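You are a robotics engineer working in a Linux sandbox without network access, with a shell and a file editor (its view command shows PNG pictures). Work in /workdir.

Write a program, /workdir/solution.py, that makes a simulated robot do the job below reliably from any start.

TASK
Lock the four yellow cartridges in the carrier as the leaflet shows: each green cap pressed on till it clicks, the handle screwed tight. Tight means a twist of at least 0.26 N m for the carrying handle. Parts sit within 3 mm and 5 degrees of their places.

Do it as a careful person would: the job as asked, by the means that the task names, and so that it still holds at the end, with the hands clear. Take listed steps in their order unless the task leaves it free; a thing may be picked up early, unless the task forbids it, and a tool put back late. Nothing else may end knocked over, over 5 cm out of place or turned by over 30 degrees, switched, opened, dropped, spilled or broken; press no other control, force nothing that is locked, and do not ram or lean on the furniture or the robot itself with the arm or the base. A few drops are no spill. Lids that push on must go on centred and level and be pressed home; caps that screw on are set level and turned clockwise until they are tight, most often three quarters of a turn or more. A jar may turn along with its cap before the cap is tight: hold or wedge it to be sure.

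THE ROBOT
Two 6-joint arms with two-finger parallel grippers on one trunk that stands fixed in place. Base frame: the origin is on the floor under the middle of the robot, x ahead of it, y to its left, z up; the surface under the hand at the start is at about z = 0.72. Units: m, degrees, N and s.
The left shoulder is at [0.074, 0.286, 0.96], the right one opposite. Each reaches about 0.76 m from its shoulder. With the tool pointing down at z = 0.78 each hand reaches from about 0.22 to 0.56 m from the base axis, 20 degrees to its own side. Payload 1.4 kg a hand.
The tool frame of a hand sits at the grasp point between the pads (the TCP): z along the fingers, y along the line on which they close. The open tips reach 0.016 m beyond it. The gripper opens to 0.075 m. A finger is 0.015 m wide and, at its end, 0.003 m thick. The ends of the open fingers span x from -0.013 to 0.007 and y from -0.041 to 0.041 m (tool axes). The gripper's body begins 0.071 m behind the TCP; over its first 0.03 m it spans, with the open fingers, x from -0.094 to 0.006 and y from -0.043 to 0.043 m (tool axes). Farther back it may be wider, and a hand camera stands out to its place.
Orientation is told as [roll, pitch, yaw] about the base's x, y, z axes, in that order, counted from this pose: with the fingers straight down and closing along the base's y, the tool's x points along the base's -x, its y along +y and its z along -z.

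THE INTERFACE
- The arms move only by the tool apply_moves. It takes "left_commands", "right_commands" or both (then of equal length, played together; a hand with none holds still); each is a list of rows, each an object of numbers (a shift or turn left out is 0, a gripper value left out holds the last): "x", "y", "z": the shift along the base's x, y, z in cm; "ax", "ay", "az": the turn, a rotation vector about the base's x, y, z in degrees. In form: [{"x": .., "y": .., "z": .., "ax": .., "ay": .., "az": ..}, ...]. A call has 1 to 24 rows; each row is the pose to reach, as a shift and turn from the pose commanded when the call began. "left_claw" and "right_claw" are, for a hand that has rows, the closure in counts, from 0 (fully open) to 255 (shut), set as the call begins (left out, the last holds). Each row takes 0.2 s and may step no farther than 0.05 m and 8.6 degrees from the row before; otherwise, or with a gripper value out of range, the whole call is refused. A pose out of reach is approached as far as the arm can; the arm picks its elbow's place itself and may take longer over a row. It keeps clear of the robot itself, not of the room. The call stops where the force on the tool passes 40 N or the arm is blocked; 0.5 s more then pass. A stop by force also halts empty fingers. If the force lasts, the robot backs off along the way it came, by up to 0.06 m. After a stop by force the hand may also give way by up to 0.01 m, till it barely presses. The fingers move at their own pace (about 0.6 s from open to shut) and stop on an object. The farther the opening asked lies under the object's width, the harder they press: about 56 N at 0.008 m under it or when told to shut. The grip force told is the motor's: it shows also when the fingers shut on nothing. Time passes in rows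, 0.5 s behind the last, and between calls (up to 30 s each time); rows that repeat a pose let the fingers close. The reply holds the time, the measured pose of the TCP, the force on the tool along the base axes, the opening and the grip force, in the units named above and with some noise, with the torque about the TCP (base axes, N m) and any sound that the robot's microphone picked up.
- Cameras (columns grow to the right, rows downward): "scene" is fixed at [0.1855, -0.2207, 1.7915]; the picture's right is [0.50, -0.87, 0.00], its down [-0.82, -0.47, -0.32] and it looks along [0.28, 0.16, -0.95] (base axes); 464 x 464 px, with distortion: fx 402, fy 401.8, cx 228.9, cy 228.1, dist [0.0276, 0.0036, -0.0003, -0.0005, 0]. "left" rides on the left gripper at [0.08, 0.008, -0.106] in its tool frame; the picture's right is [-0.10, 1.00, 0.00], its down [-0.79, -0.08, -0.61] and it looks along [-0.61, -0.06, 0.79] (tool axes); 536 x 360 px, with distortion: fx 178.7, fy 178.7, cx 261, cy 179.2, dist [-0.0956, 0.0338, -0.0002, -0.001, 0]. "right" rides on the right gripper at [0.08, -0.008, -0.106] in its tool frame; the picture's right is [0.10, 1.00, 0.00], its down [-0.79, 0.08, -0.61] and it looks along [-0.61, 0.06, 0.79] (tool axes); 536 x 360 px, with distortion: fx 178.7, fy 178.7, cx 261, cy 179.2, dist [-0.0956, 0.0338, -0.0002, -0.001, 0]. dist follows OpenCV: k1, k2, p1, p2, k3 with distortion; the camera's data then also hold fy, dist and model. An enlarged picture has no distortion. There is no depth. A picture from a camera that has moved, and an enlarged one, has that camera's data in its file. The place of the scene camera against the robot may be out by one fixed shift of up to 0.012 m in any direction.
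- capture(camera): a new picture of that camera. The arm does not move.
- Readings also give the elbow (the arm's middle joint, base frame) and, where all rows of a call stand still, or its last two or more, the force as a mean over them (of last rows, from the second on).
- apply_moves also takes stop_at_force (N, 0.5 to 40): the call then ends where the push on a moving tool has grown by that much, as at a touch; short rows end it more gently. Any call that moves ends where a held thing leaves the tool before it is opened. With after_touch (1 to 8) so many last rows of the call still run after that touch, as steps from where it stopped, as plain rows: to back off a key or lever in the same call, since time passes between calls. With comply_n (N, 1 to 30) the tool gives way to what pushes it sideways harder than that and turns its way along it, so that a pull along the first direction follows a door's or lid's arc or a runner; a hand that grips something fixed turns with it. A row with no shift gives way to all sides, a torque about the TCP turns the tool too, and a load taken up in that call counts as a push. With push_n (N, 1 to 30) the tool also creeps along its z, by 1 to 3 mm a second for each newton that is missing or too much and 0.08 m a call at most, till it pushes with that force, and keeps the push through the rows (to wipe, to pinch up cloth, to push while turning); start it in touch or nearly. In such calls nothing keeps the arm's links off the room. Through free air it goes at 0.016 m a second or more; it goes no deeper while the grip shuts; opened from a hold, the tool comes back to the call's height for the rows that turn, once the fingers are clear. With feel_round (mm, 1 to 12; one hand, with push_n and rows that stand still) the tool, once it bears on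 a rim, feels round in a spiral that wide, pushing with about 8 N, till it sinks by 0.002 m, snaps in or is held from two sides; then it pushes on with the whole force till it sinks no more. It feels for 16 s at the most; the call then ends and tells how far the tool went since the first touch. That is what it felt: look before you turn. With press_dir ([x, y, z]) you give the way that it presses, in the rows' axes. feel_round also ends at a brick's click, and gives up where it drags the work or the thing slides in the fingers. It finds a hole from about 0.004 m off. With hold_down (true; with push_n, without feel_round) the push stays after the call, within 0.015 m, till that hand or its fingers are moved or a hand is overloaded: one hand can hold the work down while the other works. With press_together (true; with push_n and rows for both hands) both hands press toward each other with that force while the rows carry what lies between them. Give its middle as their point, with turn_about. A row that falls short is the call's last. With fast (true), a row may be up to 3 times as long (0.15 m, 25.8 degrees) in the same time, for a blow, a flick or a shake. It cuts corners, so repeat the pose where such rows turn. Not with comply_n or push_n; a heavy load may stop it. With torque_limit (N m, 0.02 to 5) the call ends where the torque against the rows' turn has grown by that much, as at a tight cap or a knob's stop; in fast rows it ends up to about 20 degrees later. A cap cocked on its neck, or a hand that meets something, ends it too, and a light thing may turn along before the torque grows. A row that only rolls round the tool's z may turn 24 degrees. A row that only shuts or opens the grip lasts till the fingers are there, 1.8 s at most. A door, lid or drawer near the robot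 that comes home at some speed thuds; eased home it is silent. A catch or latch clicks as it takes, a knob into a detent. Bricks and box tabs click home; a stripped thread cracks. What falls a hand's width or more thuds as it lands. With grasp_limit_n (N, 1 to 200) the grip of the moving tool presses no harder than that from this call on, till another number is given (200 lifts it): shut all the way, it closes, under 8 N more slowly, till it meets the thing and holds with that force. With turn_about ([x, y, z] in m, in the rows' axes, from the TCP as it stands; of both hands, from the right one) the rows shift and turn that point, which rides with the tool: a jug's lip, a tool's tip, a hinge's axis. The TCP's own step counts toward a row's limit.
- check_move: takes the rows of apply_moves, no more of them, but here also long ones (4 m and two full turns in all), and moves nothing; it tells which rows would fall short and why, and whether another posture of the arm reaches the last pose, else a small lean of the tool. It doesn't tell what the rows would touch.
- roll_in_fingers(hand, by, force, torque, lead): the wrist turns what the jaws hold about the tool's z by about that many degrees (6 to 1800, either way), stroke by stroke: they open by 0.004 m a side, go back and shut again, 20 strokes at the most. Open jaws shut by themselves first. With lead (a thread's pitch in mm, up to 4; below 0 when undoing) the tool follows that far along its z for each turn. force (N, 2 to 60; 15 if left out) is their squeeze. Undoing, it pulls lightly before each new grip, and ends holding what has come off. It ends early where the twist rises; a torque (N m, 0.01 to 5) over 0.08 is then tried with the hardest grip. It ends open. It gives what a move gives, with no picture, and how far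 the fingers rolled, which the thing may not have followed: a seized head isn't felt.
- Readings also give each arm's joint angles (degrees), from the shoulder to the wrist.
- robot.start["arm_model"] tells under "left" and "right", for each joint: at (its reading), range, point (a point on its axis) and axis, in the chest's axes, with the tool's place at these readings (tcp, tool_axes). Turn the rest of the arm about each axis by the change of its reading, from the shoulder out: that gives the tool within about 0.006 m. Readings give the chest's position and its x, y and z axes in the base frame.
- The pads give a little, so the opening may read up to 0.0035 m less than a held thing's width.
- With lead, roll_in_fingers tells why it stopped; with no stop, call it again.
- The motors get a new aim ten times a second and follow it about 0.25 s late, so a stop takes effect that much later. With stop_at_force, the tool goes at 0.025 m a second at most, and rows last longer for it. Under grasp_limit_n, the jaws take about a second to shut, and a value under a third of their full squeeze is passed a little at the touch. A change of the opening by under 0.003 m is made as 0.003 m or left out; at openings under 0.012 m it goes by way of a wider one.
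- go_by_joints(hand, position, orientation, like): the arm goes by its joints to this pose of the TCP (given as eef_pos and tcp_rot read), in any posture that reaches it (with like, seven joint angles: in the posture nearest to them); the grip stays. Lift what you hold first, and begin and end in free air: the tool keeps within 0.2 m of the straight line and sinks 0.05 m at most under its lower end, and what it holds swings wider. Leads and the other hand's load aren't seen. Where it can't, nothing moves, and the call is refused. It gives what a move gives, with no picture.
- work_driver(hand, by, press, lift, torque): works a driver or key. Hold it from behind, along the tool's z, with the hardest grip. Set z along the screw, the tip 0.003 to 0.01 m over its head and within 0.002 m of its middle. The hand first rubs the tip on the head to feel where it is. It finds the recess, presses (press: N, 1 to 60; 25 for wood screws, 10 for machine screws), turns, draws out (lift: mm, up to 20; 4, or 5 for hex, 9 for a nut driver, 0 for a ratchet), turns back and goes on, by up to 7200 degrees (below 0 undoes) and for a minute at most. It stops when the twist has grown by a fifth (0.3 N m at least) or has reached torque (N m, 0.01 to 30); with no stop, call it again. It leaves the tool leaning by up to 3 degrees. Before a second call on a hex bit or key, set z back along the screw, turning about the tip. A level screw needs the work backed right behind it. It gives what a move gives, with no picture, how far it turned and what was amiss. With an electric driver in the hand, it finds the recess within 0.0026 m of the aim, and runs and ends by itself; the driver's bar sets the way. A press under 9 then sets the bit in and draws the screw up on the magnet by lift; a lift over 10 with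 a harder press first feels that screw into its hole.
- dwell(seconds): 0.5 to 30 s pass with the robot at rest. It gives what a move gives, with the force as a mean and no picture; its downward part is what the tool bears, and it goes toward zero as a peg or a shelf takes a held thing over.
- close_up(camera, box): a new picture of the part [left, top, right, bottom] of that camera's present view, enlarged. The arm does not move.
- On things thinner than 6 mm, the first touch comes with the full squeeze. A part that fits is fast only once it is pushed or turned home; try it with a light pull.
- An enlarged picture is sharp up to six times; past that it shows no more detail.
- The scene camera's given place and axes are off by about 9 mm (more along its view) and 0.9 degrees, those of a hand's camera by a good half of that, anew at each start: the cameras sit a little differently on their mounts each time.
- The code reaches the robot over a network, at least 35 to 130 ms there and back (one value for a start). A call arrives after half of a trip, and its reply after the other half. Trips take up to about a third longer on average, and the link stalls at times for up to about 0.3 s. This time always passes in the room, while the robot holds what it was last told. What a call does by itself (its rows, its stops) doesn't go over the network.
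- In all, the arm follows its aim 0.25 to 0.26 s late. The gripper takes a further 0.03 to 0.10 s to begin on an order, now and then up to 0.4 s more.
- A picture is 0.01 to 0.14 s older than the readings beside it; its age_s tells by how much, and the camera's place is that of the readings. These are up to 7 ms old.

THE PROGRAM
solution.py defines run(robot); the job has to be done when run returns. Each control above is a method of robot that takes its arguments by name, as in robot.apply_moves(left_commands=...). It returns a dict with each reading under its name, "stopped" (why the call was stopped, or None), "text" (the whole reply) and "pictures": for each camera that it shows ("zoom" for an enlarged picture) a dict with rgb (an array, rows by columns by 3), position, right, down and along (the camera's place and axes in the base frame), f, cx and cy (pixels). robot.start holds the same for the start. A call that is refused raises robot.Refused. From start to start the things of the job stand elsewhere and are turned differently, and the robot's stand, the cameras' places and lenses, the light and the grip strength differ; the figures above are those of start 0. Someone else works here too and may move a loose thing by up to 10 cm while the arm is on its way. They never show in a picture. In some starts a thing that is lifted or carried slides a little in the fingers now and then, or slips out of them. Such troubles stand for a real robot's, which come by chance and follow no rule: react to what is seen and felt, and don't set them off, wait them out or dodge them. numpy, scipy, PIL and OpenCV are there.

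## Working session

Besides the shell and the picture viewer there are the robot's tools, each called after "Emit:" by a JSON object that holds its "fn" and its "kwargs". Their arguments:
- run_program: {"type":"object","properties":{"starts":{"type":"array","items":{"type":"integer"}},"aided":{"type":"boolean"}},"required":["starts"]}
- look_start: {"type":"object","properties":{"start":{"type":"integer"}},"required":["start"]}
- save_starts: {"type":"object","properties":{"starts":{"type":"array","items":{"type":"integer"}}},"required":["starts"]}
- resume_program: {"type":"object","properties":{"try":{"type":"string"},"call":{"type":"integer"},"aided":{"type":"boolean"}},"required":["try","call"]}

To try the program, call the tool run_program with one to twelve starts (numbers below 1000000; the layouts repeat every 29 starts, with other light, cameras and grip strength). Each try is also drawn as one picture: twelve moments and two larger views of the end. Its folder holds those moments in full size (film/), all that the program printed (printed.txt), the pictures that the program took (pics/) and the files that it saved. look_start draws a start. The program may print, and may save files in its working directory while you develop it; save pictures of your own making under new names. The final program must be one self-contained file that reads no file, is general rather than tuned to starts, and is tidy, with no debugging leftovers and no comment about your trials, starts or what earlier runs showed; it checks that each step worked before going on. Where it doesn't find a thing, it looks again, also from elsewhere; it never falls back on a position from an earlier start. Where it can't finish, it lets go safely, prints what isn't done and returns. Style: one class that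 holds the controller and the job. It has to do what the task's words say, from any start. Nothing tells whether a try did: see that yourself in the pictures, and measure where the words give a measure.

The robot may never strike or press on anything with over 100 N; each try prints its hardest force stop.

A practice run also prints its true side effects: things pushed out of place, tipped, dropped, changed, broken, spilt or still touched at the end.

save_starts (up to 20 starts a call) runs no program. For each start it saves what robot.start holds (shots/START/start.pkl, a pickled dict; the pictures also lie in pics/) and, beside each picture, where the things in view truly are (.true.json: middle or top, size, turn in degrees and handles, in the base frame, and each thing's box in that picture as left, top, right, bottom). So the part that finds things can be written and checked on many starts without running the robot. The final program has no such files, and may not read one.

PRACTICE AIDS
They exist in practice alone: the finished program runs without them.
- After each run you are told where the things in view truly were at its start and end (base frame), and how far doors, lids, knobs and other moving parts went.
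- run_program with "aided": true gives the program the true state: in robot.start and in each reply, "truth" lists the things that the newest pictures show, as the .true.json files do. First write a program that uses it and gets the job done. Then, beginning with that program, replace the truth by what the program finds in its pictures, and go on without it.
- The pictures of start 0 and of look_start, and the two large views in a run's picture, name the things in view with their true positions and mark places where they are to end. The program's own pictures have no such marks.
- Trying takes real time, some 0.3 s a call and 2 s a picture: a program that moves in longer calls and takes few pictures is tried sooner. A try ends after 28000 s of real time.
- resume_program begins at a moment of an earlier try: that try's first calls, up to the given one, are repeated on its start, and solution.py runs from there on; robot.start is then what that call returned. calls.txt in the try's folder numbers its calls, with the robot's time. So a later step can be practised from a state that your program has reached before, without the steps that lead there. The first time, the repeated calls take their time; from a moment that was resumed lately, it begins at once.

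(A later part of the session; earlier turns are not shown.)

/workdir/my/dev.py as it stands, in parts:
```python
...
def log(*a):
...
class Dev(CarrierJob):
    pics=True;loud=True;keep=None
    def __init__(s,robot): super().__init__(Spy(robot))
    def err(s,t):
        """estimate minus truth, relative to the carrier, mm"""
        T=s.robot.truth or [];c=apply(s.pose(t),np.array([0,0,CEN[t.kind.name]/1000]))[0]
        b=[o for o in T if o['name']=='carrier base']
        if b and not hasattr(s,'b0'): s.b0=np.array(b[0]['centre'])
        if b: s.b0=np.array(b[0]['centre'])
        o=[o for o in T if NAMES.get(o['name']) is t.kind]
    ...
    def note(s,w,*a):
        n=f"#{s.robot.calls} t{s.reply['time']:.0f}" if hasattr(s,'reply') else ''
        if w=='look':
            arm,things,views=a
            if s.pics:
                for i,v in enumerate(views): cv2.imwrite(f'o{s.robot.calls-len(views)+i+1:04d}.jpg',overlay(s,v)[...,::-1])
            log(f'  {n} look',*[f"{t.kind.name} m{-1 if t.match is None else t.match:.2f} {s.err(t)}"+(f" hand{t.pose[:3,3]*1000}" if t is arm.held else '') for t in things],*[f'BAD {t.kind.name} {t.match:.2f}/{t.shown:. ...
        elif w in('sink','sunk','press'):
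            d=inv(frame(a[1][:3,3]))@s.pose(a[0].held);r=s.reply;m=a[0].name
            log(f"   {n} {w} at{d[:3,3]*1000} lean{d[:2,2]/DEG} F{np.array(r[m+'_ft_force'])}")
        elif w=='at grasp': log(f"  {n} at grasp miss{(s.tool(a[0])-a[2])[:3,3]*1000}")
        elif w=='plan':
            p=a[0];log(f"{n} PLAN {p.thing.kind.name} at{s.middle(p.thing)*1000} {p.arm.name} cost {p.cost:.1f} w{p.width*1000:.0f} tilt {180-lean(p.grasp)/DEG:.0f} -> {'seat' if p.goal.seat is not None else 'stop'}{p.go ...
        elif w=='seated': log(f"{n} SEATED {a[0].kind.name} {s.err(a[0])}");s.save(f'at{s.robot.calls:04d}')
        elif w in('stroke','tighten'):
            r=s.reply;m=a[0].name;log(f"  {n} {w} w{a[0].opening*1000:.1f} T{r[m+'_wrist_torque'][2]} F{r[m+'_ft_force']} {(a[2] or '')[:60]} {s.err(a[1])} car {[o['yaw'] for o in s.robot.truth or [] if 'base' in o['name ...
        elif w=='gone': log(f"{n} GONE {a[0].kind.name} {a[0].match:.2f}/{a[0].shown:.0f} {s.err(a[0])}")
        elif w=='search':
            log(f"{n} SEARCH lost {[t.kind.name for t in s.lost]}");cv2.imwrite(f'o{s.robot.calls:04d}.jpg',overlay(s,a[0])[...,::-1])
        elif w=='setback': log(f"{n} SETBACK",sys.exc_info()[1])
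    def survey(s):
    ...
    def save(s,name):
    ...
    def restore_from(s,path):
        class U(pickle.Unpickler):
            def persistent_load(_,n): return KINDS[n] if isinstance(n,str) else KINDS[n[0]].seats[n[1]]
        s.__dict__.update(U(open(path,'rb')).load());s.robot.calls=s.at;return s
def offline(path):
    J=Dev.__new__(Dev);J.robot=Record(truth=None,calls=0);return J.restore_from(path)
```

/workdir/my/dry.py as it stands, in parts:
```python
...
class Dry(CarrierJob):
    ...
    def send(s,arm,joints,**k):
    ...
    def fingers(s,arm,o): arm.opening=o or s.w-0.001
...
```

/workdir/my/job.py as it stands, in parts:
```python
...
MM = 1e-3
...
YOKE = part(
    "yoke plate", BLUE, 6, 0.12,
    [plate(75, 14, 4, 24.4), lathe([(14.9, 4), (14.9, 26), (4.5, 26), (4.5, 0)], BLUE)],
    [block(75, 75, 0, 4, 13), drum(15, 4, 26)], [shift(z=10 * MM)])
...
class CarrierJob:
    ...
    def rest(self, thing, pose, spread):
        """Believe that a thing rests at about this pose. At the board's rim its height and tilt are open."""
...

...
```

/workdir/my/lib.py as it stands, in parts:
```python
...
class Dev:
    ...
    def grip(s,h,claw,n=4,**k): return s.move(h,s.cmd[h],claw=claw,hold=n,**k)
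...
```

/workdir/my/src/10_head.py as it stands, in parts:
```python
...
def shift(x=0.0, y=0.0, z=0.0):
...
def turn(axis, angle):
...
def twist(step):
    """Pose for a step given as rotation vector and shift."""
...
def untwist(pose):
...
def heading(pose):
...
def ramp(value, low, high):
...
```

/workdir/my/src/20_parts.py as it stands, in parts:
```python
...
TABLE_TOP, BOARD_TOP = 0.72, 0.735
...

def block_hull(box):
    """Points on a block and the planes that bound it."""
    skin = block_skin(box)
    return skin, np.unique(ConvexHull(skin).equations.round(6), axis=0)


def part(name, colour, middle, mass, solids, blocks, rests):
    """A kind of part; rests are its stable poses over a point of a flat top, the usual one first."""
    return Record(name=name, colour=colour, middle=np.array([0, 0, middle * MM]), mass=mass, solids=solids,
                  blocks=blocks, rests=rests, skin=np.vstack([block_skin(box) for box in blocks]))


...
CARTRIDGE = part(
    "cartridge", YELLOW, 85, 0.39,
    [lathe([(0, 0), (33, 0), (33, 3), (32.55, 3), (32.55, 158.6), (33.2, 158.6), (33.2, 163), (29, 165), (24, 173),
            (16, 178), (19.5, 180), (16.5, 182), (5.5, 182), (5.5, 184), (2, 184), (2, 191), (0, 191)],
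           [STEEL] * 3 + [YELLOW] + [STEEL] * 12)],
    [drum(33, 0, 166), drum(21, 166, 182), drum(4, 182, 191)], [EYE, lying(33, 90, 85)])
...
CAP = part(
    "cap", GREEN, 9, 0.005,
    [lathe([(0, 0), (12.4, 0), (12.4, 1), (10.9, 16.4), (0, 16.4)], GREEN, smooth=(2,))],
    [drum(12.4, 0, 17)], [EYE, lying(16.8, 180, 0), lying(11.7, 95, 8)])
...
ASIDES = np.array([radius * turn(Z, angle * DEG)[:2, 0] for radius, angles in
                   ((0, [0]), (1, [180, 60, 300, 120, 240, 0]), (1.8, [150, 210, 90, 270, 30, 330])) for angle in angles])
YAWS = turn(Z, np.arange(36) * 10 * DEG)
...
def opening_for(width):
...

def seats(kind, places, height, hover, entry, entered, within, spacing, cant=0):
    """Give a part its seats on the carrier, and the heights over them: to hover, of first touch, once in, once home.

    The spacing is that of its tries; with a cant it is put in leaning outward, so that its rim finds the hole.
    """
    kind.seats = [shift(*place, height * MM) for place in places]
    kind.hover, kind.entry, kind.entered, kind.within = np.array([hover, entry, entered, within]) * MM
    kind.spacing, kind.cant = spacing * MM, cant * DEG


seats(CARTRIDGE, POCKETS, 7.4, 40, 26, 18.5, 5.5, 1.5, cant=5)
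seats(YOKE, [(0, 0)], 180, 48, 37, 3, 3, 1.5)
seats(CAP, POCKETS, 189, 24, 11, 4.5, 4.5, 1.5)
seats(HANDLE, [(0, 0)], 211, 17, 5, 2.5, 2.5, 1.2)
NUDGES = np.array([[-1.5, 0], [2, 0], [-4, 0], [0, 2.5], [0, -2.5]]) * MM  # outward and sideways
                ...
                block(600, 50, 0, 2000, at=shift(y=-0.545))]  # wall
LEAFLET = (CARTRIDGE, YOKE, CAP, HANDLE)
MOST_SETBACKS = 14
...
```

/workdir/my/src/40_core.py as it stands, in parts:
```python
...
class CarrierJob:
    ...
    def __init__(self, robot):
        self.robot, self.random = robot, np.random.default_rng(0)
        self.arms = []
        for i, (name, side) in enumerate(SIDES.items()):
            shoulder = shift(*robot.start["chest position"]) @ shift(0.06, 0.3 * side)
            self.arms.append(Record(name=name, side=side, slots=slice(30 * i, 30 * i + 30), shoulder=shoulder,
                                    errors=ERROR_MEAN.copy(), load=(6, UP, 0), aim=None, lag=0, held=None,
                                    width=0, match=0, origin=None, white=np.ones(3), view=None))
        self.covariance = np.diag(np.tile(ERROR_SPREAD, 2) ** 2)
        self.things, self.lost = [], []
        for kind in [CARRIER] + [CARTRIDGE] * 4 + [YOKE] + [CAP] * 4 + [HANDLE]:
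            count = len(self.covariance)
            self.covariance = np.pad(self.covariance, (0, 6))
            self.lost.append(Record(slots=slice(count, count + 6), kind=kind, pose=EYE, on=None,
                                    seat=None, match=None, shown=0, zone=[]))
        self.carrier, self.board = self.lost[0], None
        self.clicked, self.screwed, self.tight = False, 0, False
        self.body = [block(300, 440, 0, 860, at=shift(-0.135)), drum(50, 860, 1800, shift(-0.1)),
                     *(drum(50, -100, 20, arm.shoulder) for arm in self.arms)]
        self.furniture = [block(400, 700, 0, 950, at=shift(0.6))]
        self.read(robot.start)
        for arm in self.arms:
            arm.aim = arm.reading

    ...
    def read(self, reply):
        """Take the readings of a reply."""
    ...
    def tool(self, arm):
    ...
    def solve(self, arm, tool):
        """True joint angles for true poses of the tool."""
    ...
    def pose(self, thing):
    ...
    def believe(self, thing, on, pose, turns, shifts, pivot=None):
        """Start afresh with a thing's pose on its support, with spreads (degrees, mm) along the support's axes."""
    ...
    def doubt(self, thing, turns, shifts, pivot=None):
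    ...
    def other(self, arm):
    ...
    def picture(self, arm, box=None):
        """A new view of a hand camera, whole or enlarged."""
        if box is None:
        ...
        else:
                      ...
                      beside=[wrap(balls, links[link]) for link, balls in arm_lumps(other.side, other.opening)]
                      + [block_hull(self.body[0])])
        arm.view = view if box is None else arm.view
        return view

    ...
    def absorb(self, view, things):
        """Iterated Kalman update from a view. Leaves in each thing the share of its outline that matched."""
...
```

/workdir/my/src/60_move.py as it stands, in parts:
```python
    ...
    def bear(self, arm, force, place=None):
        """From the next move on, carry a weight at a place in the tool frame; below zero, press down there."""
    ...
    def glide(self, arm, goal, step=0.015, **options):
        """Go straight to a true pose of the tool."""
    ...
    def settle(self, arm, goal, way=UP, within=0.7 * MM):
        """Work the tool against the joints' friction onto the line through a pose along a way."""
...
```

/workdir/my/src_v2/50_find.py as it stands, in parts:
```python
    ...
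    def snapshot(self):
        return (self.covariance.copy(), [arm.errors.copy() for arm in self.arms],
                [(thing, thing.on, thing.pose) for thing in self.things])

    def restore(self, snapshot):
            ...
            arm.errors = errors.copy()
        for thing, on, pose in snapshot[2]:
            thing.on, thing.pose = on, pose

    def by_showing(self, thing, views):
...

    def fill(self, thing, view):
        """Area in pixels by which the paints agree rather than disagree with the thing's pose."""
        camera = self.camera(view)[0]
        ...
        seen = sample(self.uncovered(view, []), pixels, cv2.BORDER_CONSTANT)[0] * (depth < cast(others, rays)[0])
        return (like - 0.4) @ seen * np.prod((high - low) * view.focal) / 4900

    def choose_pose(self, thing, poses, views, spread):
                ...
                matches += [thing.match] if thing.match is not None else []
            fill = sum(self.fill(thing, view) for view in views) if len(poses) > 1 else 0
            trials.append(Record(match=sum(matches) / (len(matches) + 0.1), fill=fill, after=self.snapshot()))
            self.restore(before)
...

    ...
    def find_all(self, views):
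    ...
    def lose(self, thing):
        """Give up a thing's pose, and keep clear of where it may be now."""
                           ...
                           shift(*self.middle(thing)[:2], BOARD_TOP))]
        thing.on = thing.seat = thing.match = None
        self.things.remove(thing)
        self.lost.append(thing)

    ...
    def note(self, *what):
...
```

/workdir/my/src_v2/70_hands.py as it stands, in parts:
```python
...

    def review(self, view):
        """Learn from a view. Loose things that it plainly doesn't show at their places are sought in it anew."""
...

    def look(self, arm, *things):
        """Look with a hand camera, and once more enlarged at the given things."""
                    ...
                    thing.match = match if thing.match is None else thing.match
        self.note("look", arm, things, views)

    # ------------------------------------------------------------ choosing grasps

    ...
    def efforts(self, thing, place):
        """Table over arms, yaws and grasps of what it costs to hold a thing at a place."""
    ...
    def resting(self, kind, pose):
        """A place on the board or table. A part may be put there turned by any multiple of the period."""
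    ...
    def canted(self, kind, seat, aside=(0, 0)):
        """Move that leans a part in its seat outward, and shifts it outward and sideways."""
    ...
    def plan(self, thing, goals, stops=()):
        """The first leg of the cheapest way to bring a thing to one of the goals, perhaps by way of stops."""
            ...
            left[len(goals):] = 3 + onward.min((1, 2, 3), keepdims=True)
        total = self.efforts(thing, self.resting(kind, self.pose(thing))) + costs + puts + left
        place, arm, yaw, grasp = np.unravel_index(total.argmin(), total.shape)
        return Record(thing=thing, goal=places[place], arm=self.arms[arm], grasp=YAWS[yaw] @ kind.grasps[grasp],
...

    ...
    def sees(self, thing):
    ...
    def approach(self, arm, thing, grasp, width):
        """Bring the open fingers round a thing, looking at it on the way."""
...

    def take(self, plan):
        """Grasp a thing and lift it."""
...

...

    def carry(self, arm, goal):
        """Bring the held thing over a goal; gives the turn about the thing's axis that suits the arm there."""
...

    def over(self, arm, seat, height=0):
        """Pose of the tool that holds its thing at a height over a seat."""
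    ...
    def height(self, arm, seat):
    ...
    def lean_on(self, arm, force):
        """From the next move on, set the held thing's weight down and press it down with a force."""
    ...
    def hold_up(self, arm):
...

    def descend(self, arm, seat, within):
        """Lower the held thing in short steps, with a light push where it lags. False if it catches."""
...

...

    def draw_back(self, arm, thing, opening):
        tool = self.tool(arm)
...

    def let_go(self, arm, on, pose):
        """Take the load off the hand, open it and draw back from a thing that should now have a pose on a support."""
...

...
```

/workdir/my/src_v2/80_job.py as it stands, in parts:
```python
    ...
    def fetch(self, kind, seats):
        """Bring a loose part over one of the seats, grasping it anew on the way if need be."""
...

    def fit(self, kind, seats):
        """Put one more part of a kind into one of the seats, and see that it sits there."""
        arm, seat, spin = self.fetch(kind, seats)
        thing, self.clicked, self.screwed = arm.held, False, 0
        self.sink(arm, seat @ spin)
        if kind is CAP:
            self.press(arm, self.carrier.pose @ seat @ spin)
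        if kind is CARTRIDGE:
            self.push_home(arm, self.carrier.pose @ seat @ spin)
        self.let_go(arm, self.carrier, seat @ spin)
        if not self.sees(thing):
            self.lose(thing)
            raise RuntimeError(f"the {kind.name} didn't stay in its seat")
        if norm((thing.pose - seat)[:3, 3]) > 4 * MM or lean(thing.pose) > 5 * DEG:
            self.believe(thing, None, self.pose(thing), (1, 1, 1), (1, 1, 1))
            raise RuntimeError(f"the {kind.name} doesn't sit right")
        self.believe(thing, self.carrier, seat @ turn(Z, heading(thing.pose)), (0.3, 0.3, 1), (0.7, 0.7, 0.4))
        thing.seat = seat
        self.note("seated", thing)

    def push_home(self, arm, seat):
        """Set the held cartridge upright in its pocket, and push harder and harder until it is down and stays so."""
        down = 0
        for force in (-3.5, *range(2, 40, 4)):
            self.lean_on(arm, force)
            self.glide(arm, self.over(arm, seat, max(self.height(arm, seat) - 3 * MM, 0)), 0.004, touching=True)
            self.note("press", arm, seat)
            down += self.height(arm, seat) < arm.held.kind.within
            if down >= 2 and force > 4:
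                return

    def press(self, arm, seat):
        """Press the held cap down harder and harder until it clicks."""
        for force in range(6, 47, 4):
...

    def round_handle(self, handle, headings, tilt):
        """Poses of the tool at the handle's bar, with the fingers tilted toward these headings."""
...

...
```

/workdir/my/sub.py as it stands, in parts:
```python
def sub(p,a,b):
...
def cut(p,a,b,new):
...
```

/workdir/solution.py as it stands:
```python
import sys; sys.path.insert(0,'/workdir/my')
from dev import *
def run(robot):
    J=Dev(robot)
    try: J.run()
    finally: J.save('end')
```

```bash
cd /workdir/runs/029_start8; ls *.pkl; grep -n "PLAN\|SEATED\|SETBACK" log.txt | cut -c1-170 | head -60
```

```text
at0026.pkl
at0061.pkl
at0095.pkl
at0367.pkl
at0409.pkl
at0543.pkl
at0576.pkl
end.pkl
log.pkl
3:#26 t44 PLAN cartridge at[285.3 358.8 820. ] left cost 0.1 w65 tilt 20 -> seat[389.4 -28.9 741.6] lean 0
17:#61 t98 SEATED cartridge err[-0.1 -0.1 -1.2] true[ 40.  -40.    8.5] tilt 0.1/0 yaw 57.0
19:#61 t98 PLAN cartridge at[386.3 193.1 820. ] left cost 0.3 w65 tilt 40 -> seat[390.   51.2 742. ] lean 0
32:#95 t136 SEATED cartridge err[ 0. -1. -1.] true[40.  41.   8.5] tilt 0.1/0 yaw 73.0
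34:#95 t136 PLAN cartridge at[201.9 130.7 820.5] left cost 0.2 w65 tilt 30 -> seat[309.9  51.5 742.1] lean 0
38:#101 t145 SETBACK the cartridge isn't where it was
45:#115 t177 PLAN cartridge at[204.8 121.3 820.1] left cost 0.1 w65 tilt 30 -> seat[310.1  51.  742.1] lean 0
63:#148 t223 SETBACK the cartridge doesn't sit right
65:#149 t223 PLAN cartridge at[313.8  50.  827.9] left cost 0.1 w65 tilt 30 -> seat[310.4  50.  742.1] lean 0
81:#181 t259 SETBACK the cartridge doesn't sit right
83:#182 t259 PLAN cartridge at[314.4  50.2 828.1] left cost 0.1 w65 tilt 30 -> seat[309.7  50.  742.2] lean 0
110:#232 t326 SETBACK the cartridge doesn't sit right
112:#233 t326 PLAN cartridge at[312.8  49.8 829.1] left cost 0.1 w65 tilt 30 -> seat[309.1  50.1 742.2] lean 0
130:#270 t368 SETBACK the cartridge doesn't sit right
132:#271 t368 PLAN cartridge at[313.5  49.3 828.9] left cost 0.1 w65 tilt 30 -> seat[309.   50.2 742.3] lean 0
145:#300 t399 SETBACK the cartridge doesn't sit right
147:#301 t399 PLAN cartridge at[310.3  49.7 828.4] left cost 0.1 w65 tilt 30 -> seat[306.7  50.5 742.3] lean 0
162:#334 t435 SETBACK the cartridge doesn't sit right
164:#335 t435 PLAN cartridge at[309.6  49.7 828.4] left cost 0.1 w65 tilt 30 -> seat[306.6  50.5 742.4] lean 0
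178:#367 t471 SEATED cartridge err[ 1.  -0.1 -0.2] true[-41.   40.    7.5] tilt 0.1/0 yaw 114.0
180:#367 t471 PLAN cartridge at[462.9 326.2 820.2] left cost 1.2 w65 tilt 10 -> seat[306.6 -29.6 742.5] lean 0
198:#409 t533 SEATED cartridge err[ 0.2  1.8 -1.1] true[-40.  -42.    8.5] tilt 0.1/1 yaw 39.0
200:#409 t533 PLAN yoke plate at[ 376.9 -327.5  753.4] right cost 0.8 w30 tilt 20 -> seat[346.6  11.  915.1] lean 0
258:#543 t669 SEATED yoke plate err[ 0.9  1.  -0. ] true[ -1.  -1. 180.] tilt 0.1/0 yaw 0.0
260:#543 t669 PLAN cap at[ 347.5 -216.2  743.9] right cost 1.5 w23 tilt 15 -> seat[306.1 -29.7 924. ] lean 0
275:#576 t708 SEATED cap err[-0.8  0.7 -0. ] true[-39. -41. 189.] tilt 0.1/0 yaw 174.0
277:#576 t708 PLAN cap at[ 262.6 -170.3  743.5] left cost 1.6 w23 tilt 15 -> seat[306.1  49.7 924. ] lean 0
292:#611 t747 SETBACK the cap didn't stay in its seat
296:#617 t760 PLAN cap at[ 389.4 -104.6  743.5] right cost 2.6 w23 tilt 15 -> seat[306.1  50.7 924. ] lean 0
351:#785 t924 SETBACK the cap doesn't go into its seat
353:#790 t932 SETBACK row 1 steps farther than a row can; nothing moved
356:#797 t938 SETBACK row 1 steps farther than a row can; nothing moved
363:#812 t952 PLAN cap at[ 389.1 -105.   744.5] right cost 2.4 w23 tilt 15 -> seat[303.6  50.9 924. ] lean 0
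420:#984 t1114 SETBACK the cap doesn't go into its seat
422:#989 t1122 SETBACK row 1 steps farther than a row can; nothing moved
426:#996 t1128 SETBACK row 1 steps farther than a row can; nothing moved
440:#1019 t1152 PLAN cap at[ 389.4 -106.4  743.2] right cost 2.6 w23 tilt 15 -> seat[303.1  51.9 924. ] lean 0
466:#1060 t1206 SETBACK the cap doesn't click
```

```bash
cd /workdir/runs/029_start8; sed -n 200,296p log.txt | cut -c1-190
```

```text
#409 t533 PLAN yoke plate at[ 376.9 -327.5  753.4] right cost 0.8 w30 tilt 20 -> seat[346.6  11.  915.1] lean 0
  #414 t542 look yoke plate m0.86 err[-2.6 -2.   0.3] true[  32. -336.   12.] tilt 0.3/0 yaw -90.0 BAD handle 0.26/35
  #418 t545 look yoke plate m0.95 err[-2.4 -1.6  0.4] true[  32. -336.   12.] tilt 0.3/0 yaw -90.0 BAD handle 0.42/36
  #419 t546 at grasp miss[-1.1 -0.6  0.9]
  #423 t549 look yoke plate m0.97 err[-3.2 -2.1  0.5] true[  33. -336.   47.] tilt 0.3/0 yaw -90.0 hand[ 5.8 -0.  21.6]
  #426 t554 look yoke plate m0.96 err[ 1.  -0.9 -0.5] true[  0.  -1. 234.] tilt 0.2/0 yaw 0.0 hand[ 6.  -0.1 21.5]
   #430 t559 sink at[ 1.4  0.4 35.9] lean[-0.4 -0.5] F[3.6 3.1 2.6]
   #431 t560 sink at[ 1.2  0.8 35.7] lean[-0.8 -0.9] F[4.4 2.4 4.7]
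   #432 t561 sunk at[ 0.7  1.  36.4] lean[-0.7 -0.7] F[-0.9 -1.9  1.1]
  #436 t564 look yoke plate m0.76 err[ 2.1 -1.4  0.4] true[  0.   3. 226.] tilt 1.5/2 yaw 1.0 hand[ 5.6 -0.1 21.4]
  #438 t564 look yoke plate m0.96 err[ 1.9 -0.7  0.6] true[  0.   3. 226.] tilt 1.5/2 yaw 1.0 hand[ 4.9  0.2 21.4]
   #442 t570 sink at[ 0.2 -0.  36.1] lean[-0.3  0.2] F[4.6 3.1 0. ]
   #443 t571 sink at[ 0.5  0.1 35.5] lean[-0.5 -0.2] F[1.4 0.4 4.4]
   #444 t572 sunk at[ 0.3  0.5 36.1] lean[-0.5  0.1] F[-3.5 -3.5  0.2]
  #448 t575 look yoke plate m0.95 err[-0.3  0.5 -1.1] true[ -1.   0. 228.] tilt 1.2/1 yaw -1.0 hand[ 6.   0.  21.8]
   #450 t578 sink at[ 0.6  0.6 35.1] lean[-0.1  0.1] F[-6.3 -3.2 -4.5]
   #451 t579 sink at[ 1.1  1.  34.8] lean[-0.4 -0.3] F[1.3 2.2 5. ]
   #452 t581 sunk at[ 0.8  1.3 35.5] lean[-0.3 -0.2] F[ 0.2 -0.2  3. ]
  #456 t583 look yoke plate m0.59 err[ 1.9 -1.1  1. ] true[  2.   3. 228.] tilt 0.3/0 yaw 0.0 hand[ 6.4  0.1 21.9]
  #458 t583 look yoke plate m0.95 err[ 1.6 -1.6 -0.4] true[  2.   3. 228.] tilt 0.2/0 yaw 0.0 hand[ 7.2  0.5 22.8]
   #461 t588 sink at[-0.2  0.6 37.7] lean[-0.2 -0.2] F[1.1 1.9 0.5]
   #462 t589 sink at[ 0.4  0.3 33.6] lean[-0.1 -0.1] F[1.8 3.5 1.1]
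   #463 t590 sink at[ 0.7  0.6 33.4] lean[-0.2 -0.2] F[3.6 2.3 3.6]
   #464 t591 sunk at[-0.9 -0.9 31.5] lean[0.3 0.3] F[-0.9  0.8  0.2]
  #468 t594 look yoke plate m0.89 err[ 1.2 -1.1 -1.4] true[  0.   0. 233.] tilt 0.3/1 yaw 1.0 hand[ 6.4  0.3 21.9]
   #471 t598 sink at[ 0.2  0.6 34.8] lean[0.1 0.1] F[-0.3  0.  -0.5]
   #472 t599 sink at[ 0.4  0.8 34.3] lean[-0.3 -0.4] F[2.5 3.3 4.3]
   #473 t601 sunk at[ 0.5  0.5 35. ] lean[-0.4 -0.5] F[ 0.1 -0.6  2.1]
  #477 t603 look yoke plate m0.89 err[ 0.4 -1.2 -1. ] true[  0.   2. 229.] tilt 0.8/1 yaw 0.0 hand[ 6.3  0.2 21.8]
   #480 t607 sink at[-0.3 -1.3 34.7] lean[0.1 0.3] F[ 0.8  1.8 -0.2]
   #481 t608 sink at[-0.3 -0.9 34.3] lean[-0.1  0.2] F[2.3 2.4 4.4]
   #482 t610 sunk at[-0.3 -0.9 35.4] lean[0.  0.2] F[-1.8 -0.5 -1.7]
  #486 t612 look yoke plate m0.94 err[ 0.5 -1.3 -0.9] true[ -2.  -1. 232.] tilt 0.4/0 yaw 1.0 hand[ 6.2  0.1 21.6]
   #489 t616 sink at[ 1.1  1.1 34.7] lean[-0.1 -0.2] F[2.3 2.3 2.3]
   #490 t617 sink at[ 1.3  1.1 34.6] lean[-0.4 -0.7] F[4.6 4.1 5.9]
   #491 t619 sunk at[ 0.9  1.6 35.2] lean[-0.3 -0.6] F[-0.3  0.3  2.9]
  #495 t621 look yoke plate m0.85 err[ 0.8 -1.7 -1.2] true[  2.   4. 227.] tilt 0.9/1 yaw 0.0 hand[ 6.4 -0.  21.6]
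   #501 t628 sink at[-0.8 -1.8 35.1] lean[0.2 0.5] F[3.5 2.4 0.6]
   #502 t629 sink at[-0.6 -1.8 34.5] lean[-0.3 -0.1] F[3.4 2.6 6.2]
   #503 t630 sunk at[ 0.  -2.1 34.7] lean[-0.4  0.1] F[-6.4 -5.2  0.5]
  #507 t633 look yoke plate m0.97 err[ 0.5 -1.4 -1.5] true[ -4.  -1. 226.] tilt 0.5/0 yaw 0.0 hand[ 6.2 -0.1 21.4]
   #511 t637 sink at[ 0.7 -0.5 34.7] lean[-0.1  0.2] F[2.5 1.9 2.1]
   #512 t638 sink at[ 0.4 -0.3 34.9] lean[-0.6 -0.4] F[5.5 4.3 5.7]
   #513 t640 sunk at[ 0.1  0.1 35.3] lean[-0.2 -0.2] F[-1.6 -1.1  1. ]
  #517 t642 look yoke plate m0.96 err[ 1.4 -1.6 -1.6] true[ -4.   0. 230.] tilt 0.4/0 yaw 0.0 hand[ 6.2 -0.1 21.3]
   #520 t646 sink at[ 1.3  0.9 34.8] lean[ 0. -0.] F[3.3 2.3 1.8]
   #521 t647 sink at[ 1.1  1.2 34.5] lean[-0.5 -0.6] F[1.3 2.2 4.9]
   #522 t649 sunk at[ 0.4  1.8 35. ] lean[-0.1 -0.1] F[-6.1 -6.5 -1.4]
  #526 t651 look yoke plate m0.98 err[ 1.5 -1.2 -1.8] true[  2.   6. 229.] tilt 0.5/1 yaw 0.0 hand[ 6.2 -0.1 21.2]
   #531 t657 sink at[ 1.  -0.7 35.5] lean[-0.  -0.2] F[-2.8 -1.8  0.9]
   #532 t658 sink at[-0. -0. 29.] lean[ 0.1 -0.1] F[-5.4 -5.1 -4.1]
   #533 t660 sink at[ 1.1 -0.4 23.2] lean[-0.  -0.1] F[3.4 1.  0.6]
   #534 t661 sink at[ 0.8 -0.6 17.7] lean[ 0.1 -0.1] F[1.6 1.  0.3]
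   #535 t662 sink at[ 1.4 -0.9 11.4] lean[ 0.1 -0.1] F[3.3 4.2 1.7]
   #536 t663 sink at[ 1.5 -0.2  6.7] lean[-0.  -0.2] F[ 0.8  1.1 -0.4]
   #537 t664 sink at[0.6 0.5 1.2] lean[-0.1 -0.2] F[6.8 5.3 1.7]
   #538 t666 sunk at[ 1.5 -0.9 -0.3] lean[0.2 0. ] F[-1.3 -1.6  0.5]
  #543 t669 look yoke plate m0.79 err[ 1.3 -1.3  0.2] true[ -1.  -1. 180.] tilt 0.2/0 yaw 0.0
#543 t669 SEATED yoke plate err[ 0.9  1.  -0. ] true[ -1.  -1. 180.] tilt 0.1/0 yaw 0.0
saved at0543 cpu 81
#543 t669 PLAN cap at[ 347.5 -216.2  743.9] right cost 1.5 w23 tilt 15 -> seat[306.1 -29.7 924. ] lean 0
  #546 t678 look cap m0.98 err[-1.2 -0.1 -0.2] true[   2. -226.    0.] tilt 0.3/0 yaw 145.0 BAD handle 0.45/49
  #553 t684 look cap m1.00 err[-1.2 -0.1 -0.2] true[   2. -226.    0.] tilt 0.3/0 yaw 145.0 BAD handle 0.22/49
  #555 t686 at grasp miss[-0.5 -0.3 -0.3]
  #559 t690 look cap m1.00 err[-1.2  0.5  0.4] true[   4. -226.   37.] tilt 0.4/0 yaw 145.0 hand[ 3.1  0.2 23.3] BAD handle 0.40/48
  #562 t693 look cap m1.00 err[-0.9  0.5 -0.3] true[-40. -42. 218.] tilt 0.3/0 yaw 175.0 hand[ 3.   0.2 23. ]
   #565 t697 sink at[ 0.6 -0.1  9. ] lean[-0.1  0. ] F[-1.6  1.   2.6]
   #566 t698 sink at[0.7 0.8 2.9] lean[-0.3 -0.1] F[3.2 3.8 3. ]
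   #567 t699 sunk at[0.4 0.7 1.7] lean[-0.1  0.1] F[-0.6  0.   2.2]
   #568 t700 press at[-0.1  1.2  1.7] lean[-0.1  0.1] F[-3.8 -5.2  4.1]
   #569 t701 press at[0.1 1.2 1.7] lean[-0.1  0.1] F[ 1.2  1.  11.4]
   #570 t702 press at[-0.1  1.2  1.9] lean[-0.1  0. ] F[ 0.1  0.  15.1]
   !! #571 {'heard': 'snap'}
   #571 t703 press at[-0.6  2.3  0.9] lean[-0.3  0.3] F[ 0.  -1.3 16.1]
  #576 t708 look cap m0.65 err[-1.3  0.8  0.8] true[-39. -41. 189.] tilt 0.6/0 yaw 174.0
#576 t708 SEATED cap err[-0.8  0.7 -0. ] true[-39. -41. 189.] tilt 0.1/0 yaw 174.0
saved at0576 cpu 88
#576 t708 PLAN cap at[ 262.6 -170.3  743.5] left cost 1.6 w23 tilt 15 -> seat[306.1  49.7 924. ] lean 0
  #581 t719 look cap m1.00 err[-1.   0.5 -0.5] true[ -83. -181.    0.] tilt 0.1/0 yaw 38.0
  #585 t722 look cap m1.00 err[-1.1  0.5 -0.5] true[ -83. -181.    0.] tilt 0.1/0 yaw 38.0 BAD handle 0.37/51
  #589 t726 at grasp miss[-0.7  0.2 -1.4]
  #593 t729 look cap m0.95 err[-0.4  0.4 -0.8] true[ -84. -181.   37.] tilt 0.3/2 yaw 39.0 hand[ 2.1 -0.6 21.7] BAD handle 0.40/53
  #596 t733 look cap m0.66 err[-0.3  0.5 -0.1] true[-41.  36. 219.] tilt 0.6/1 yaw 50.0 hand[ 2.3 -0.5 21.5]
  #598 t733 look cap m0.75 err[-1.5  2.2  1.7] true[-41.  36. 219.] tilt 2.9/1 yaw 50.0 hand[ 4.4 -0.2 19.1]
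   #601 t738 sink at[-0.3  1.4  8.4] lean[-0.  0.] F[ 6.4 -6.3  2.5]
   #602 t739 sink at[-1.   1.5  2.2] lean[-0.1  0.1] F[ 1.6 -2.2  3.6]
   #603 t740 sunk at[-0.9  2.1  2.2] lean[-0.   0.2] F[-5.   3.   0.4]
   #604 t741 press at[-1.5  1.4  2.1] lean[-0.2  0.1] F[0.1 0.9 5.9]
   #605 t742 press at[-1.5  1.8  1.2] lean[-0.2 -0. ] F[0.6 0.2 9.6]
   !! #606 {'heard': 'snap'}
   #606 t743 press at[-1.1  2.   0.3] lean[-0.3  0.1] F[-1.7  0.7 12.5]
  #611 t747 look cap m0.42 err[-0.5  1.9 -0.2] true[-40.  39. 189.] tilt 0.8/0 yaw 50.0
#611 t747 SETBACK the cap didn't stay in its seat
  #612 t747 look
#614 t752 SEARCH lost ['cap']
#617 t760 SEARCH lost []
#617 t760 PLAN cap at[ 389.4 -104.6  743.5] right cost 2.6 w23 tilt 15 -> seat[306.1  50.7 924. ] lean 0
```

```bash
cd /workdir/my; cp -r src src_v3; cat sub.py; cat > e1.py <<'EOF'
from sub import *
cut('20_parts.py','def block_hull(box):','def part(name','')
sub('20_parts.py','''LEAFLET = (''','''PLATFORM = np.zeros((0, 3)), np.array([[1, 0, 0, -0.165], [0, 0, 1, -0.86], [0, 0, -1, TABLE_TOP]])  # as a hull
LEAFLET = (''')
sub('40_core.py','''
                      + [block_hull(self.body[0])])''','''
                      + [PLATFORM])''')
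sub('40_core.py','seat=None, match=None, shown=0, zone=[]))','seat=None, match=None, shown=0, zone=[], tried=[]))')
sub('50_find.py','[(thing, thing.on, thing.pose) for thing in self.things])','[(thing, thing.on, thing.pose, thing.match) for thing in self.things])')
sub('50_find.py','''        for thing, on, pose in snapshot[2]:
            thing.on, thing.pose = on, pose
''','''        for thing, *state in snapshot[2]:
            thing.on, thing.pose, thing.match = state
''')
sub('50_find.py','''    def fill(self, thing, view):
        """Area in pixels by which the paints agree rather than disagree with the thing's pose."""''','''    def painted(self, thing, view):
        """The share of a thing's patch in a view that has its paints, and the area of that patch in pixels."""''')
sub('50_find.py','''        return (like - 0.4) @ seen * np.prod((high - low) * view.focal) / 4900
''','''        return like @ seen / (seen.sum() + 1e-9), seen.sum() * np.prod((high - low) * view.focal) / 4900
''')
sub('50_find.py','''            fill = sum(self.fill(thing, view) for view in views) if len(poses) > 1 else 0
''','''            patches = [self.painted(thing, view) for view in views if len(poses) > 1]
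            fill = sum((share - 0.4) * area for share, area in patches)
''')
sub('50_find.py','''        thing.on = thing.seat = thing.match = None
''','''        thing.on = thing.seat = thing.match = None
        thing.tried = []
''')
cut('70_hands.py','    def review(self, view):','    def look(self','''    def matched(self, thing):
        """Share of the outlines of a thing and of what rides on it that matched last; 1 if too little showed."""
        shown = [other for other in self.things if thing in (other, other.on) and other.match is not None]
        total = sum(other.shown for other in shown)
        return sum(other.shown * other.match for other in shown) / total if total > 12 else 1

    def reconsider(self, thing, views, turns, shifts, pivot=None, aside=(0, 0)):
        """Fit a thing, with what rides on it, under more doubt. The new pose is kept only if it matches much better."""
        before, least = self.snapshot(), max(self.matched(thing) + 0.17, 0.5)
        if least < 1:
            thing.pose = shift(*aside) @ thing.pose
            self.doubt(thing, turns, shifts, pivot)
            for view in views:
                self.absorb(view, [other for other in self.things if thing in (other, other.on)])
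            self.note("reconsider", thing, least)
            if not least < self.matched(thing) < 1:
                self.restore(before)

    def gone(self, thing, view):
        return self.matched(thing) < 0.25 and self.painted(thing, view)[0] < 0.4

    def review(self, view):
        """Learn from a view. What it doesn't show at its place is sought in it anew, first nearby."""
        self.doubt(self.carrier, (0, 0, 0.2), (0.4, 0.4, 0))
        self.absorb(view, self.things)
        for thing in [thing for thing in self.things if thing.on is None and self.matched(thing) < 0.4]:
            self.reconsider(thing, [view], (0, 0, 8), (15, 15, 0))
            if thing is not self.carrier and self.gone(thing, view):
                self.note("gone", thing)
                self.lose(thing)
        if self.gone(self.carrier, view):
            start = self.carrier.pose[:2, 3]
            for aside in 0.05 * ASIDES[1:]:
                self.reconsider(self.carrier, [view], (0, 0, 12), (20, 20, 0), aside=start + aside - self.carrier.pose[:2, 3])
        self.find_all([view])

''')
sub('70_hands.py','''        self.note("look", arm, things, views)
''','''        self.note("look", arm, things, views)
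        return views
''')
EOF
python3 e1.py && python3 build.py
```

```text
def sub(p,a,b):
    p='/workdir/my/src/'+p if p[0].isdigit() else p
    s=open(p).read();assert s.count(a)==1,(p,a,s.count(a));open(p,'w').write(s.replace(a,b))
def cut(p,a,b,new):
    p='/workdir/my/src/'+p if p[0].isdigit() else p
    s=open(p).read();assert s.count(a)==1,(p,a,s.count(a));i=s.index(a);j=s.index(b,i+1) if b else len(s);open(p,'w').write(s[:i]+new+s[j:])
1721 lines
```

```bash
cd /workdir/my; cat > e2.py <<'EOF'
from sub import *
sub('70_hands.py','that matched last; 1 if too little showed."""','that matched last; NaN if too little showed."""')
sub('70_hands.py','if total > 12 else 1\n','if total > 12 else np.nan\n')
sub('70_hands.py','''        before, least = self.snapshot(), max(self.matched(thing) + 0.17, 0.5)
        if least < 1:
''','''        before, match = self.snapshot(), self.matched(thing)
        if match < 0.8:
''')
sub('70_hands.py','''            self.note("reconsider", thing, least)
            if not least < self.matched(thing) < 1:
''','''            self.note("reconsider", thing, match)
            if not self.matched(thing) > max(match + 0.17, 0.5):
''')
sub('70_hands.py','''        total = self.efforts(thing, self.resting(kind, self.pose(thing))) + costs + puts + left
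''','''        takes = self.efforts(thing, self.resting(kind, self.pose(thing))) + costs
        for arm, grasp in thing.tried:
            takes[self.arms.index(arm)] += 0.3 + ramp(norm(YAWS[:, None] @ kind.grasps - grasp, axis=(2, 3)), 1, 0)
        total = takes + puts + left
''')
cut('70_hands.py','    def take(self, plan):','    def carry(self','''    def grip(self, arm, thing, grasp, width):
        """Close the fingers on a thing."""
        self.approach(arm, thing, grasp, width)
        off = untwist(inv(self.tool(arm)) @ self.pose(thing) @ grasp) * [0, 1, 0, 1, 0, 1]
        self.fingers(arm, 0)
        if abs(arm.opening + 1.5 * MM - width) > 4 * MM:
            self.draw_back(arm, thing, opening_for(width))
            self.lose(thing)
            raise RuntimeError(f"the fingers missed the {thing.kind.name}")
        arm.held, arm.width, arm.origin = thing, width, self.resting(thing.kind, self.pose(thing))
        self.believe(thing, arm, twist(off) @ inv(grasp), (0.5, 0.7, 0.5), (0.7, 0.4, 0.7), np.zeros(3))

    def take(self, plan):
        """Grasp a thing and lift it."""
        arm = plan.arm
        self.note("plan", plan)
        plan.thing.tried.append((arm, plan.grasp))
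        self.grip(arm, plan.thing, plan.grasp, plan.width)
        self.hold_up(arm)
        self.glide(arm, shift(z=0.04) @ self.tool(arm), 0.01)
        self.inspect(arm)

    def inspect(self, arm):
        """See how the held thing sits in the fingers. If its outline fits badly, it may have slid."""
        turns, shifts = np.array([0.1, 2, 0.1]), np.array([2, 0.1, 2])
        self.doubt(arm.held, 0.15 * turns, 0.15 * shifts, np.zeros(3))
        views = self.look(arm, arm.held)
        for scale in (1.5, 5, 12):
            self.reconsider(arm.held, views, scale * turns, scale * shifts, np.zeros(3))

''')
cut('70_hands.py','    def descend(self','    def draw_back(self','''    def descend(self, arm, seat, depth=-3 * MM):
        """Lower the held thing to a height over a seat, with a light push where it lags. False if it catches."""
        while (before := self.height(arm, seat)) > depth:
            self.hold_up(arm)
            self.glide(arm, self.over(arm, seat, max(before - 7 * MM, -3 * MM)), 0.003, touching=True)
            self.note("sink", arm, seat)
            if self.height(arm, seat) > max(before - 2 * MM, depth):
                self.lean_on(arm, 2.5)
                self.glide(arm, self.over(arm, seat, self.height(arm, seat)), 0.003, touching=True)
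                self.note("sunk", arm, seat)
                if self.height(arm, seat) > max(before - 2.5 * MM, depth):
                    return False
        return True

    def lift_off(self, arm, seat):
        """Lift the held thing clear of a seat. False if it sticks there."""
        self.hold_up(arm)
        for _ in range(2):
            self.glide(arm, shift(z=arm.held.kind.hover - self.height(arm, seat)) @ self.tool(arm), 0.005, touching=True)
        return self.height(arm, seat) > arm.held.kind.entry

    def sink(self, arm, seat):
        """Lower the held thing into a seat on the carrier. Where it catches, lift it and aim a little aside."""
        kind = arm.held.kind
        for aside in ASIDES[:4 if kind.cant else None] * kind.spacing:
            spot = shift(*aside) @ self.carrier.pose @ seat
            spots = [self.canted(kind, seat, nudge) @ spot for nudge in NUDGES] if kind.cant else [spot]
            self.glide(arm, self.over(arm, spots[0], kind.entry + 6 * MM), 0.004)
            self.settle(arm, self.over(arm, spots[0], kind.entry + 4 * MM))
            if any(self.descend(arm, nudged, kind.entered) for nudged in spots) or not self.lift_off(arm, spot):
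                return
            self.doubt(self.carrier, (0, 0, 1), (2, 2, 0))
            self.inspect(arm)
        raise RuntimeError(f"the {kind.name} doesn't go into its seat")

    def press(self, arm, seat):
        """Press harder and harder: a cap until it clicks, a cartridge until it is down and stays so. True if it did."""
        down = 0
        for force in range(6, 47, 4):
            self.lean_on(arm, force)
            stopped = self.glide(arm, self.over(arm, seat, max(self.height(arm, seat) - 2 * MM, 0)), 0.005, touching=True)
            self.note("press", arm, seat)
            down += self.height(arm, seat) < 5.5 * MM
            if self.clicked if arm.held.kind is CAP else down == 2:
                return True
            if stopped or self.height(arm, seat) < -6 * MM:
                break
        return False

''')
cut('70_hands.py','    def let_go(self',None,'''    def let_go(self, arm):
        """Take the load off the hand, open it, draw back and look at the thing."""
        thing, arm.held = arm.held, None
        self.bear(arm, 0)
        self.glide(arm, self.tool(arm), 0.008, touching=True)
        self.draw_back(arm, thing, arm.width + 0.014)
        thing.tried = []
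        return self.look(arm, thing)

    def put_down(self, arm, stop):
        """Set the held thing down on the board. False if the arm can't bring it there."""
        thing, spin = arm.held, self.carry(arm, stop)
        if spin is None:
            return False
        self.glide(arm, self.over(arm, stop.pose @ spin, 7 * MM), 0.006)
        self.descend(arm, stop.pose @ spin)
        self.rest(thing, stop.pose @ spin, 3)
        self.let_go(arm)
        if not self.sees(thing):
            self.lose(thing)
        return True
''')
cut('80_job.py','    def fit(self, kind','    def round_handle(self','''    def fit(self, kind, seats):
        """Put one more part of a kind into one of the seats, and see that it sits there."""
        arm, seat, spin = self.fetch(kind, seats)
        if self.gone(self.carrier, arm.view):
            raise RuntimeError("the carrier isn't where it was")
        thing, grasp, self.clicked, self.screwed = arm.held, inv(arm.held.pose), False, 0
        self.sink(arm, seat @ spin)
        views = self.push_home(arm, seat @ spin)
        if kind is CARTRIDGE and (thing.pose - seat)[2, 3] > 5 * MM:
            self.grip(arm, thing, grasp, arm.width)
            views = self.push_home(arm, seat @ spin)
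        if self.gone(thing, views[0]):
            self.lose(thing)
            raise RuntimeError(f"the {kind.name} didn't stay in its seat")
        self.believe(thing, self.carrier, seat @ turn(Z, heading(thing.pose)), (0.3, 0.3, 1), (0.7, 0.7, 0.4))
        thing.seat = seat
        self.note("seated", thing)

    def push_home(self, arm, seat):
        """Bring the held thing, which has entered its seat, all the way down and let go of it. Gives views of it."""
        thing, pose = arm.held, self.carrier.pose @ seat
        self.descend(arm, pose)
        if thing.kind is CARTRIDGE:
            self.press(arm, pose)
        if thing.kind is CAP and not self.press(arm, pose) and self.lift_off(arm, pose):
            raise RuntimeError("the cap doesn't click")
        self.doubt(self.carrier, (0, 0, 1), (2, 2, 0))
        self.believe(thing, self.carrier, seat, (0.5, 0.5, 3), (0.7, 0.7, 1))
        views = self.let_go(arm)
        self.reconsider(thing, views, (2, 2, 3), (1, 1, 6))
        return views

''')
sub('40_core.py','width=0, match=0, origin=None','width=0, origin=None')
sub('20_parts.py','''def seats(kind, places, height, hover, entry, entered, within, spacing, cant=0):
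    """Give a part its seats on the carrier, and the heights over them: to hover, of first touch, once in, once home.
''','''def seats(kind, places, height, hover, entry, entered, spacing, cant=0):
    """Give a part its seats on the carrier, and the heights over them: to hover, of first touch and once it is in.
''')
sub('20_parts.py','''kind.hover, kind.entry, kind.entered, kind.within = np.array([hover, entry, entered, within]) * MM''','''kind.hover, kind.entry, kind.entered = np.array([hover, entry, entered]) * MM''')
sub('20_parts.py','26, 18.5, 5.5, 1.5','26, 18.5, 1.5')
sub('20_parts.py','48, 37, 3, 3, 1.5','48, 37, 3, 1.5')
sub('20_parts.py','24, 11, 4.5, 4.5, 1.5','24, 11, 4.5, 1.5')
sub('20_parts.py','17, 5, 2.5, 2.5, 1.2','17, 5, 2.5, 1.2')
sub('/workdir/my/dev.py','''        elif w=='gone':''','''        elif w=='reconsider':
            if s.matched(a[0])>max(a[1]+.17,.5): log(f"  {n} RECONSIDERED {a[0].kind.name} {a[1]:.2f}->{s.matched(a[0]):.2f} {s.err(a[0])}")
        elif w=='gone':''')
sub('/workdir/my/dev.py','''s.robot.calls=s.at;return s''','''s.robot.calls=s.at
        for a in s.arms:
            for k,v in dict(lag=0,origin=None).items(): a.__dict__.setdefault(k,v)
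        for t in s.things+s.lost: t.__dict__.setdefault('tried',[])
        s.__dict__.setdefault('random',np.random.default_rng(0));return s''')
sub('/workdir/my/dev.py','''log(f"{n} SETBACK",sys.exc_info()[1])''','''
            log(f"{n} SETBACK",sys.exc_info()[1]);s.nset=getattr(s,'nset',0)+1
            if s.nset>s.most: raise SystemError('too many setbacks')''')
sub('/workdir/my/dev.py','pics=True;','most=3;pics=True;')
EOF
python3 e2.py && python3 build.py; cat dry.py
```

```text
1733 lines
"""kinematic dry run of the planning logic"""
from dev import *
import dev,json,glob
dev.log=lambda *a:None
def layout(n):
    T={}
    for f in glob.glob(f'/workdir/shots/{n}/pics/*.true.json'):
        for o in json.load(open(f))['things']: T[(o['name'],tuple(o['centre']))]=o
    out=[]
    for o in T.values():
        k=NAMES.get(o['name'])
        if k is None: continue
        tilt,yaw=o['tilt'],o['yaw']
        if k is CARTRIDGE and tilt>45 and np.sin(yaw*DEG)<0: yaw+=180
        out.append((k,frame(o['centre'])@turn(Z,(yaw if k not in(CARRIER,YOKE) else 0)*DEG)@turn(X,tilt*DEG)@shift(z=-CEN[k.name]*MM)))
    return out
class Dry(CarrierJob):
    def __init__(s,things,seed=0):
        st={'chest position':[0,0,0.96]}
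        for n in SIDES: st.update({n+'_tcp_rot':[0,0,0],n+'_eef_pos':[0.3,0.2*SIDES[n],0.97],n+'_width':0.075})
        super().__init__(Record(start=st,Refused=KeyError));s.rng=np.random.default_rng(seed);s.out=[];s.routes=[];s.mingap=1
        for a in s.arms: a.joints=PARKED.copy()
        for k,p in things:
            t=next(t for t in s.lost if t.kind is k);s.lost.remove(t);s.things.append(t);t.pose=p
        s.board=s.carrier.pose@shift(*BOARD_MIDDLE);s.furnish()
    def send(s,arm,joints,**k):
        q=joints[-1];arm.joints=q-arm.errors[OFFSETS]-arm.errors[SOFTNESS]*weight_torques(q,LINK_MASSES+[arm.load])
    def fingers(s,arm,o): arm.opening=o or s.w-0.001
    def look(s,arm,*things):
        for t in things:
            t.match=1
            if t.seat is None and t.on is not s.carrier: t.pose=t.pose@twist(s.rng.normal(0,[.003]*3+[.0004]*3))
    def descend(s,arm,seat,within): s.glide(arm,s.over(arm,seat));return True
    def press(s,*a): pass
    def push_home(s,arm,seat): s.glide(arm,s.over(arm,seat))
    def search(s): pass
    def route(s,arm,goal,spread):
        t0=time.time();r=super().route(arm,goal,spread);s.routes.append((spread,r is not None,time.time()-t0))
        if r is None and s.keep: pickle.dump((s.key,len(s.routes)),open('/tmp/fail.pkl','wb'))
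        if r is None and spread<=0.01: s.out.append('NOROUTE')
        return r
    keep=False
    def screw_tight(s,h):
        arm,tilt,end=s.choose_sweep(h);s.approach(arm,h,inv(s.pose(h))@s.round_handle(h,end+s.rng.uniform(5,95)*DEG,tilt),FULL_OPENING)
        s.draw_back(arm,h,FULL_OPENING);s.tight=True;s.out.append(f'{arm.name[0]}{tilt/DEG:.0f}')
    def note(s,w,*a):
        if w=='plan':
            p=a[0];s.w=p.width;s.out.append(f"{p.thing.kind.name[:3]}:{p.arm.name[0]}{p.cost:.1f}/{180-lean(p.grasp)/DEG:.0f}"+('' if p.goal.seat is not None else f">{lean(p.goal.pose)/DEG:.0f}"))
        if w=='setback': s.out.append(f'[{sys.exc_info()[1]}]')
def flip(things):
    return [(k,frame(apply(p,k.middle)[0])@turn(Z,np.pi)@frame(-apply(p,k.middle)[0])@p if k is HANDLE else p) for k,p in things]
if __name__=='__main__':
    job.print=lambda *a:None;job.MOST_SETBACKS=2
    for n in sys.argv[1:]:
        t0=time.time();L=layout(int(n.rstrip('f')));J=Dry(flip(L) if 'f' in n else L);J.run();R=np.array(J.routes)
        print(n,*J.out,J.undone() or 'ok',f'{time.time()-t0:.0f}s routes fail',[int((R[R[:,0]==k,1]==0).sum()) for k in (0.022,0.016,0.01)],f'{R[:,2].sum():.0f}s',flush=True)
```

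```bash
cd /workdir/my; python3 - <<'EOF'
from sub import *
sub('/workdir/my/dry.py','''    def descend(s,arm,seat,within): s.glide(arm,s.over(arm,seat));return True
    def press(s,*a): pass
    def push_home(s,arm,seat): s.glide(arm,s.over(arm,seat))
''','''        return [None]
    def descend(s,arm,seat,within=0): s.glide(arm,s.over(arm,seat));return True
    def press(s,*a): return True
''')
EOF
cat > x_yoke.py <<'EOF'
import sys; sys.path.insert(0,'/workdir/my')
from dev import *
def spiral(J,arm,spot,radius=5.5*MM,pitch=1.3*MM,push=2):
    h=J.height(arm,spot);J.lean_on(arm,push)
    t=np.sqrt(np.linspace(0,1,60));a=2*np.pi*t*radius/pitch
    for c in np.array_split(shift(radius*t*np.cos(a),radius*t*np.sin(a)),4):
        J.send(arm,J.solve(arm,c@J.over(arm,spot,h-2*MM)),touching=True);J.note('press',arm,spot)
        if J.height(arm,spot)<h-3*MM: return True
def feel(J,arm,spot):
    r=J.robot.apply_moves(**{arm.name+'_commands':[{'x':0.0}]},push_n=8,feel_round=5,press_dir=[0,0,-1]);J.read(r)
    log(r['text'][-700:]);J.note('press',arm,spot)
    arm.aim=arm.reading
    J.read(J.robot.apply_moves(**{arm.name+'_commands':[{'x':0.0}]}));J.note('press',arm,spot)
def run(robot):
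    J=Dev(robot).restore_from('/workdir/runs/029_start8/at0409.pkl');J.read(robot.start)
    arm,seat,spin=J.fetch(YOKE,YOKE.seats);J.save('held')
    for i,(m,off) in enumerate([(spiral,(3,0)),(spiral,(-3,0)),(spiral,(0,3)),(spiral,(0,-3)),(feel,(3,0)),(feel,(-3,0)),(feel,(0,3)),(feel,(0,-3))]):
        log('TRY',m.__name__,off)
        spot=shift(*np.array(off)*MM)@J.carrier.pose@seat@spin
        J.glide(arm,J.over(arm,spot,43*MM),0.004);J.settle(arm,J.over(arm,spot,41*MM))
        if not J.descend(arm,spot,28*MM): m(J,arm,spot)
        log('  height',J.height(arm,spot)*1000)
        J.lift_off(arm,spot);J.doubt(J.carrier,(0,0,1),(2,2,0));J.inspect(arm)
        log('  carrier',[(o['centre'],o['yaw']) for o in J.robot.truth if 'base' in o['name']])
EOF
cp x_yoke.py ../solution.py
```

```text
(no output)
```

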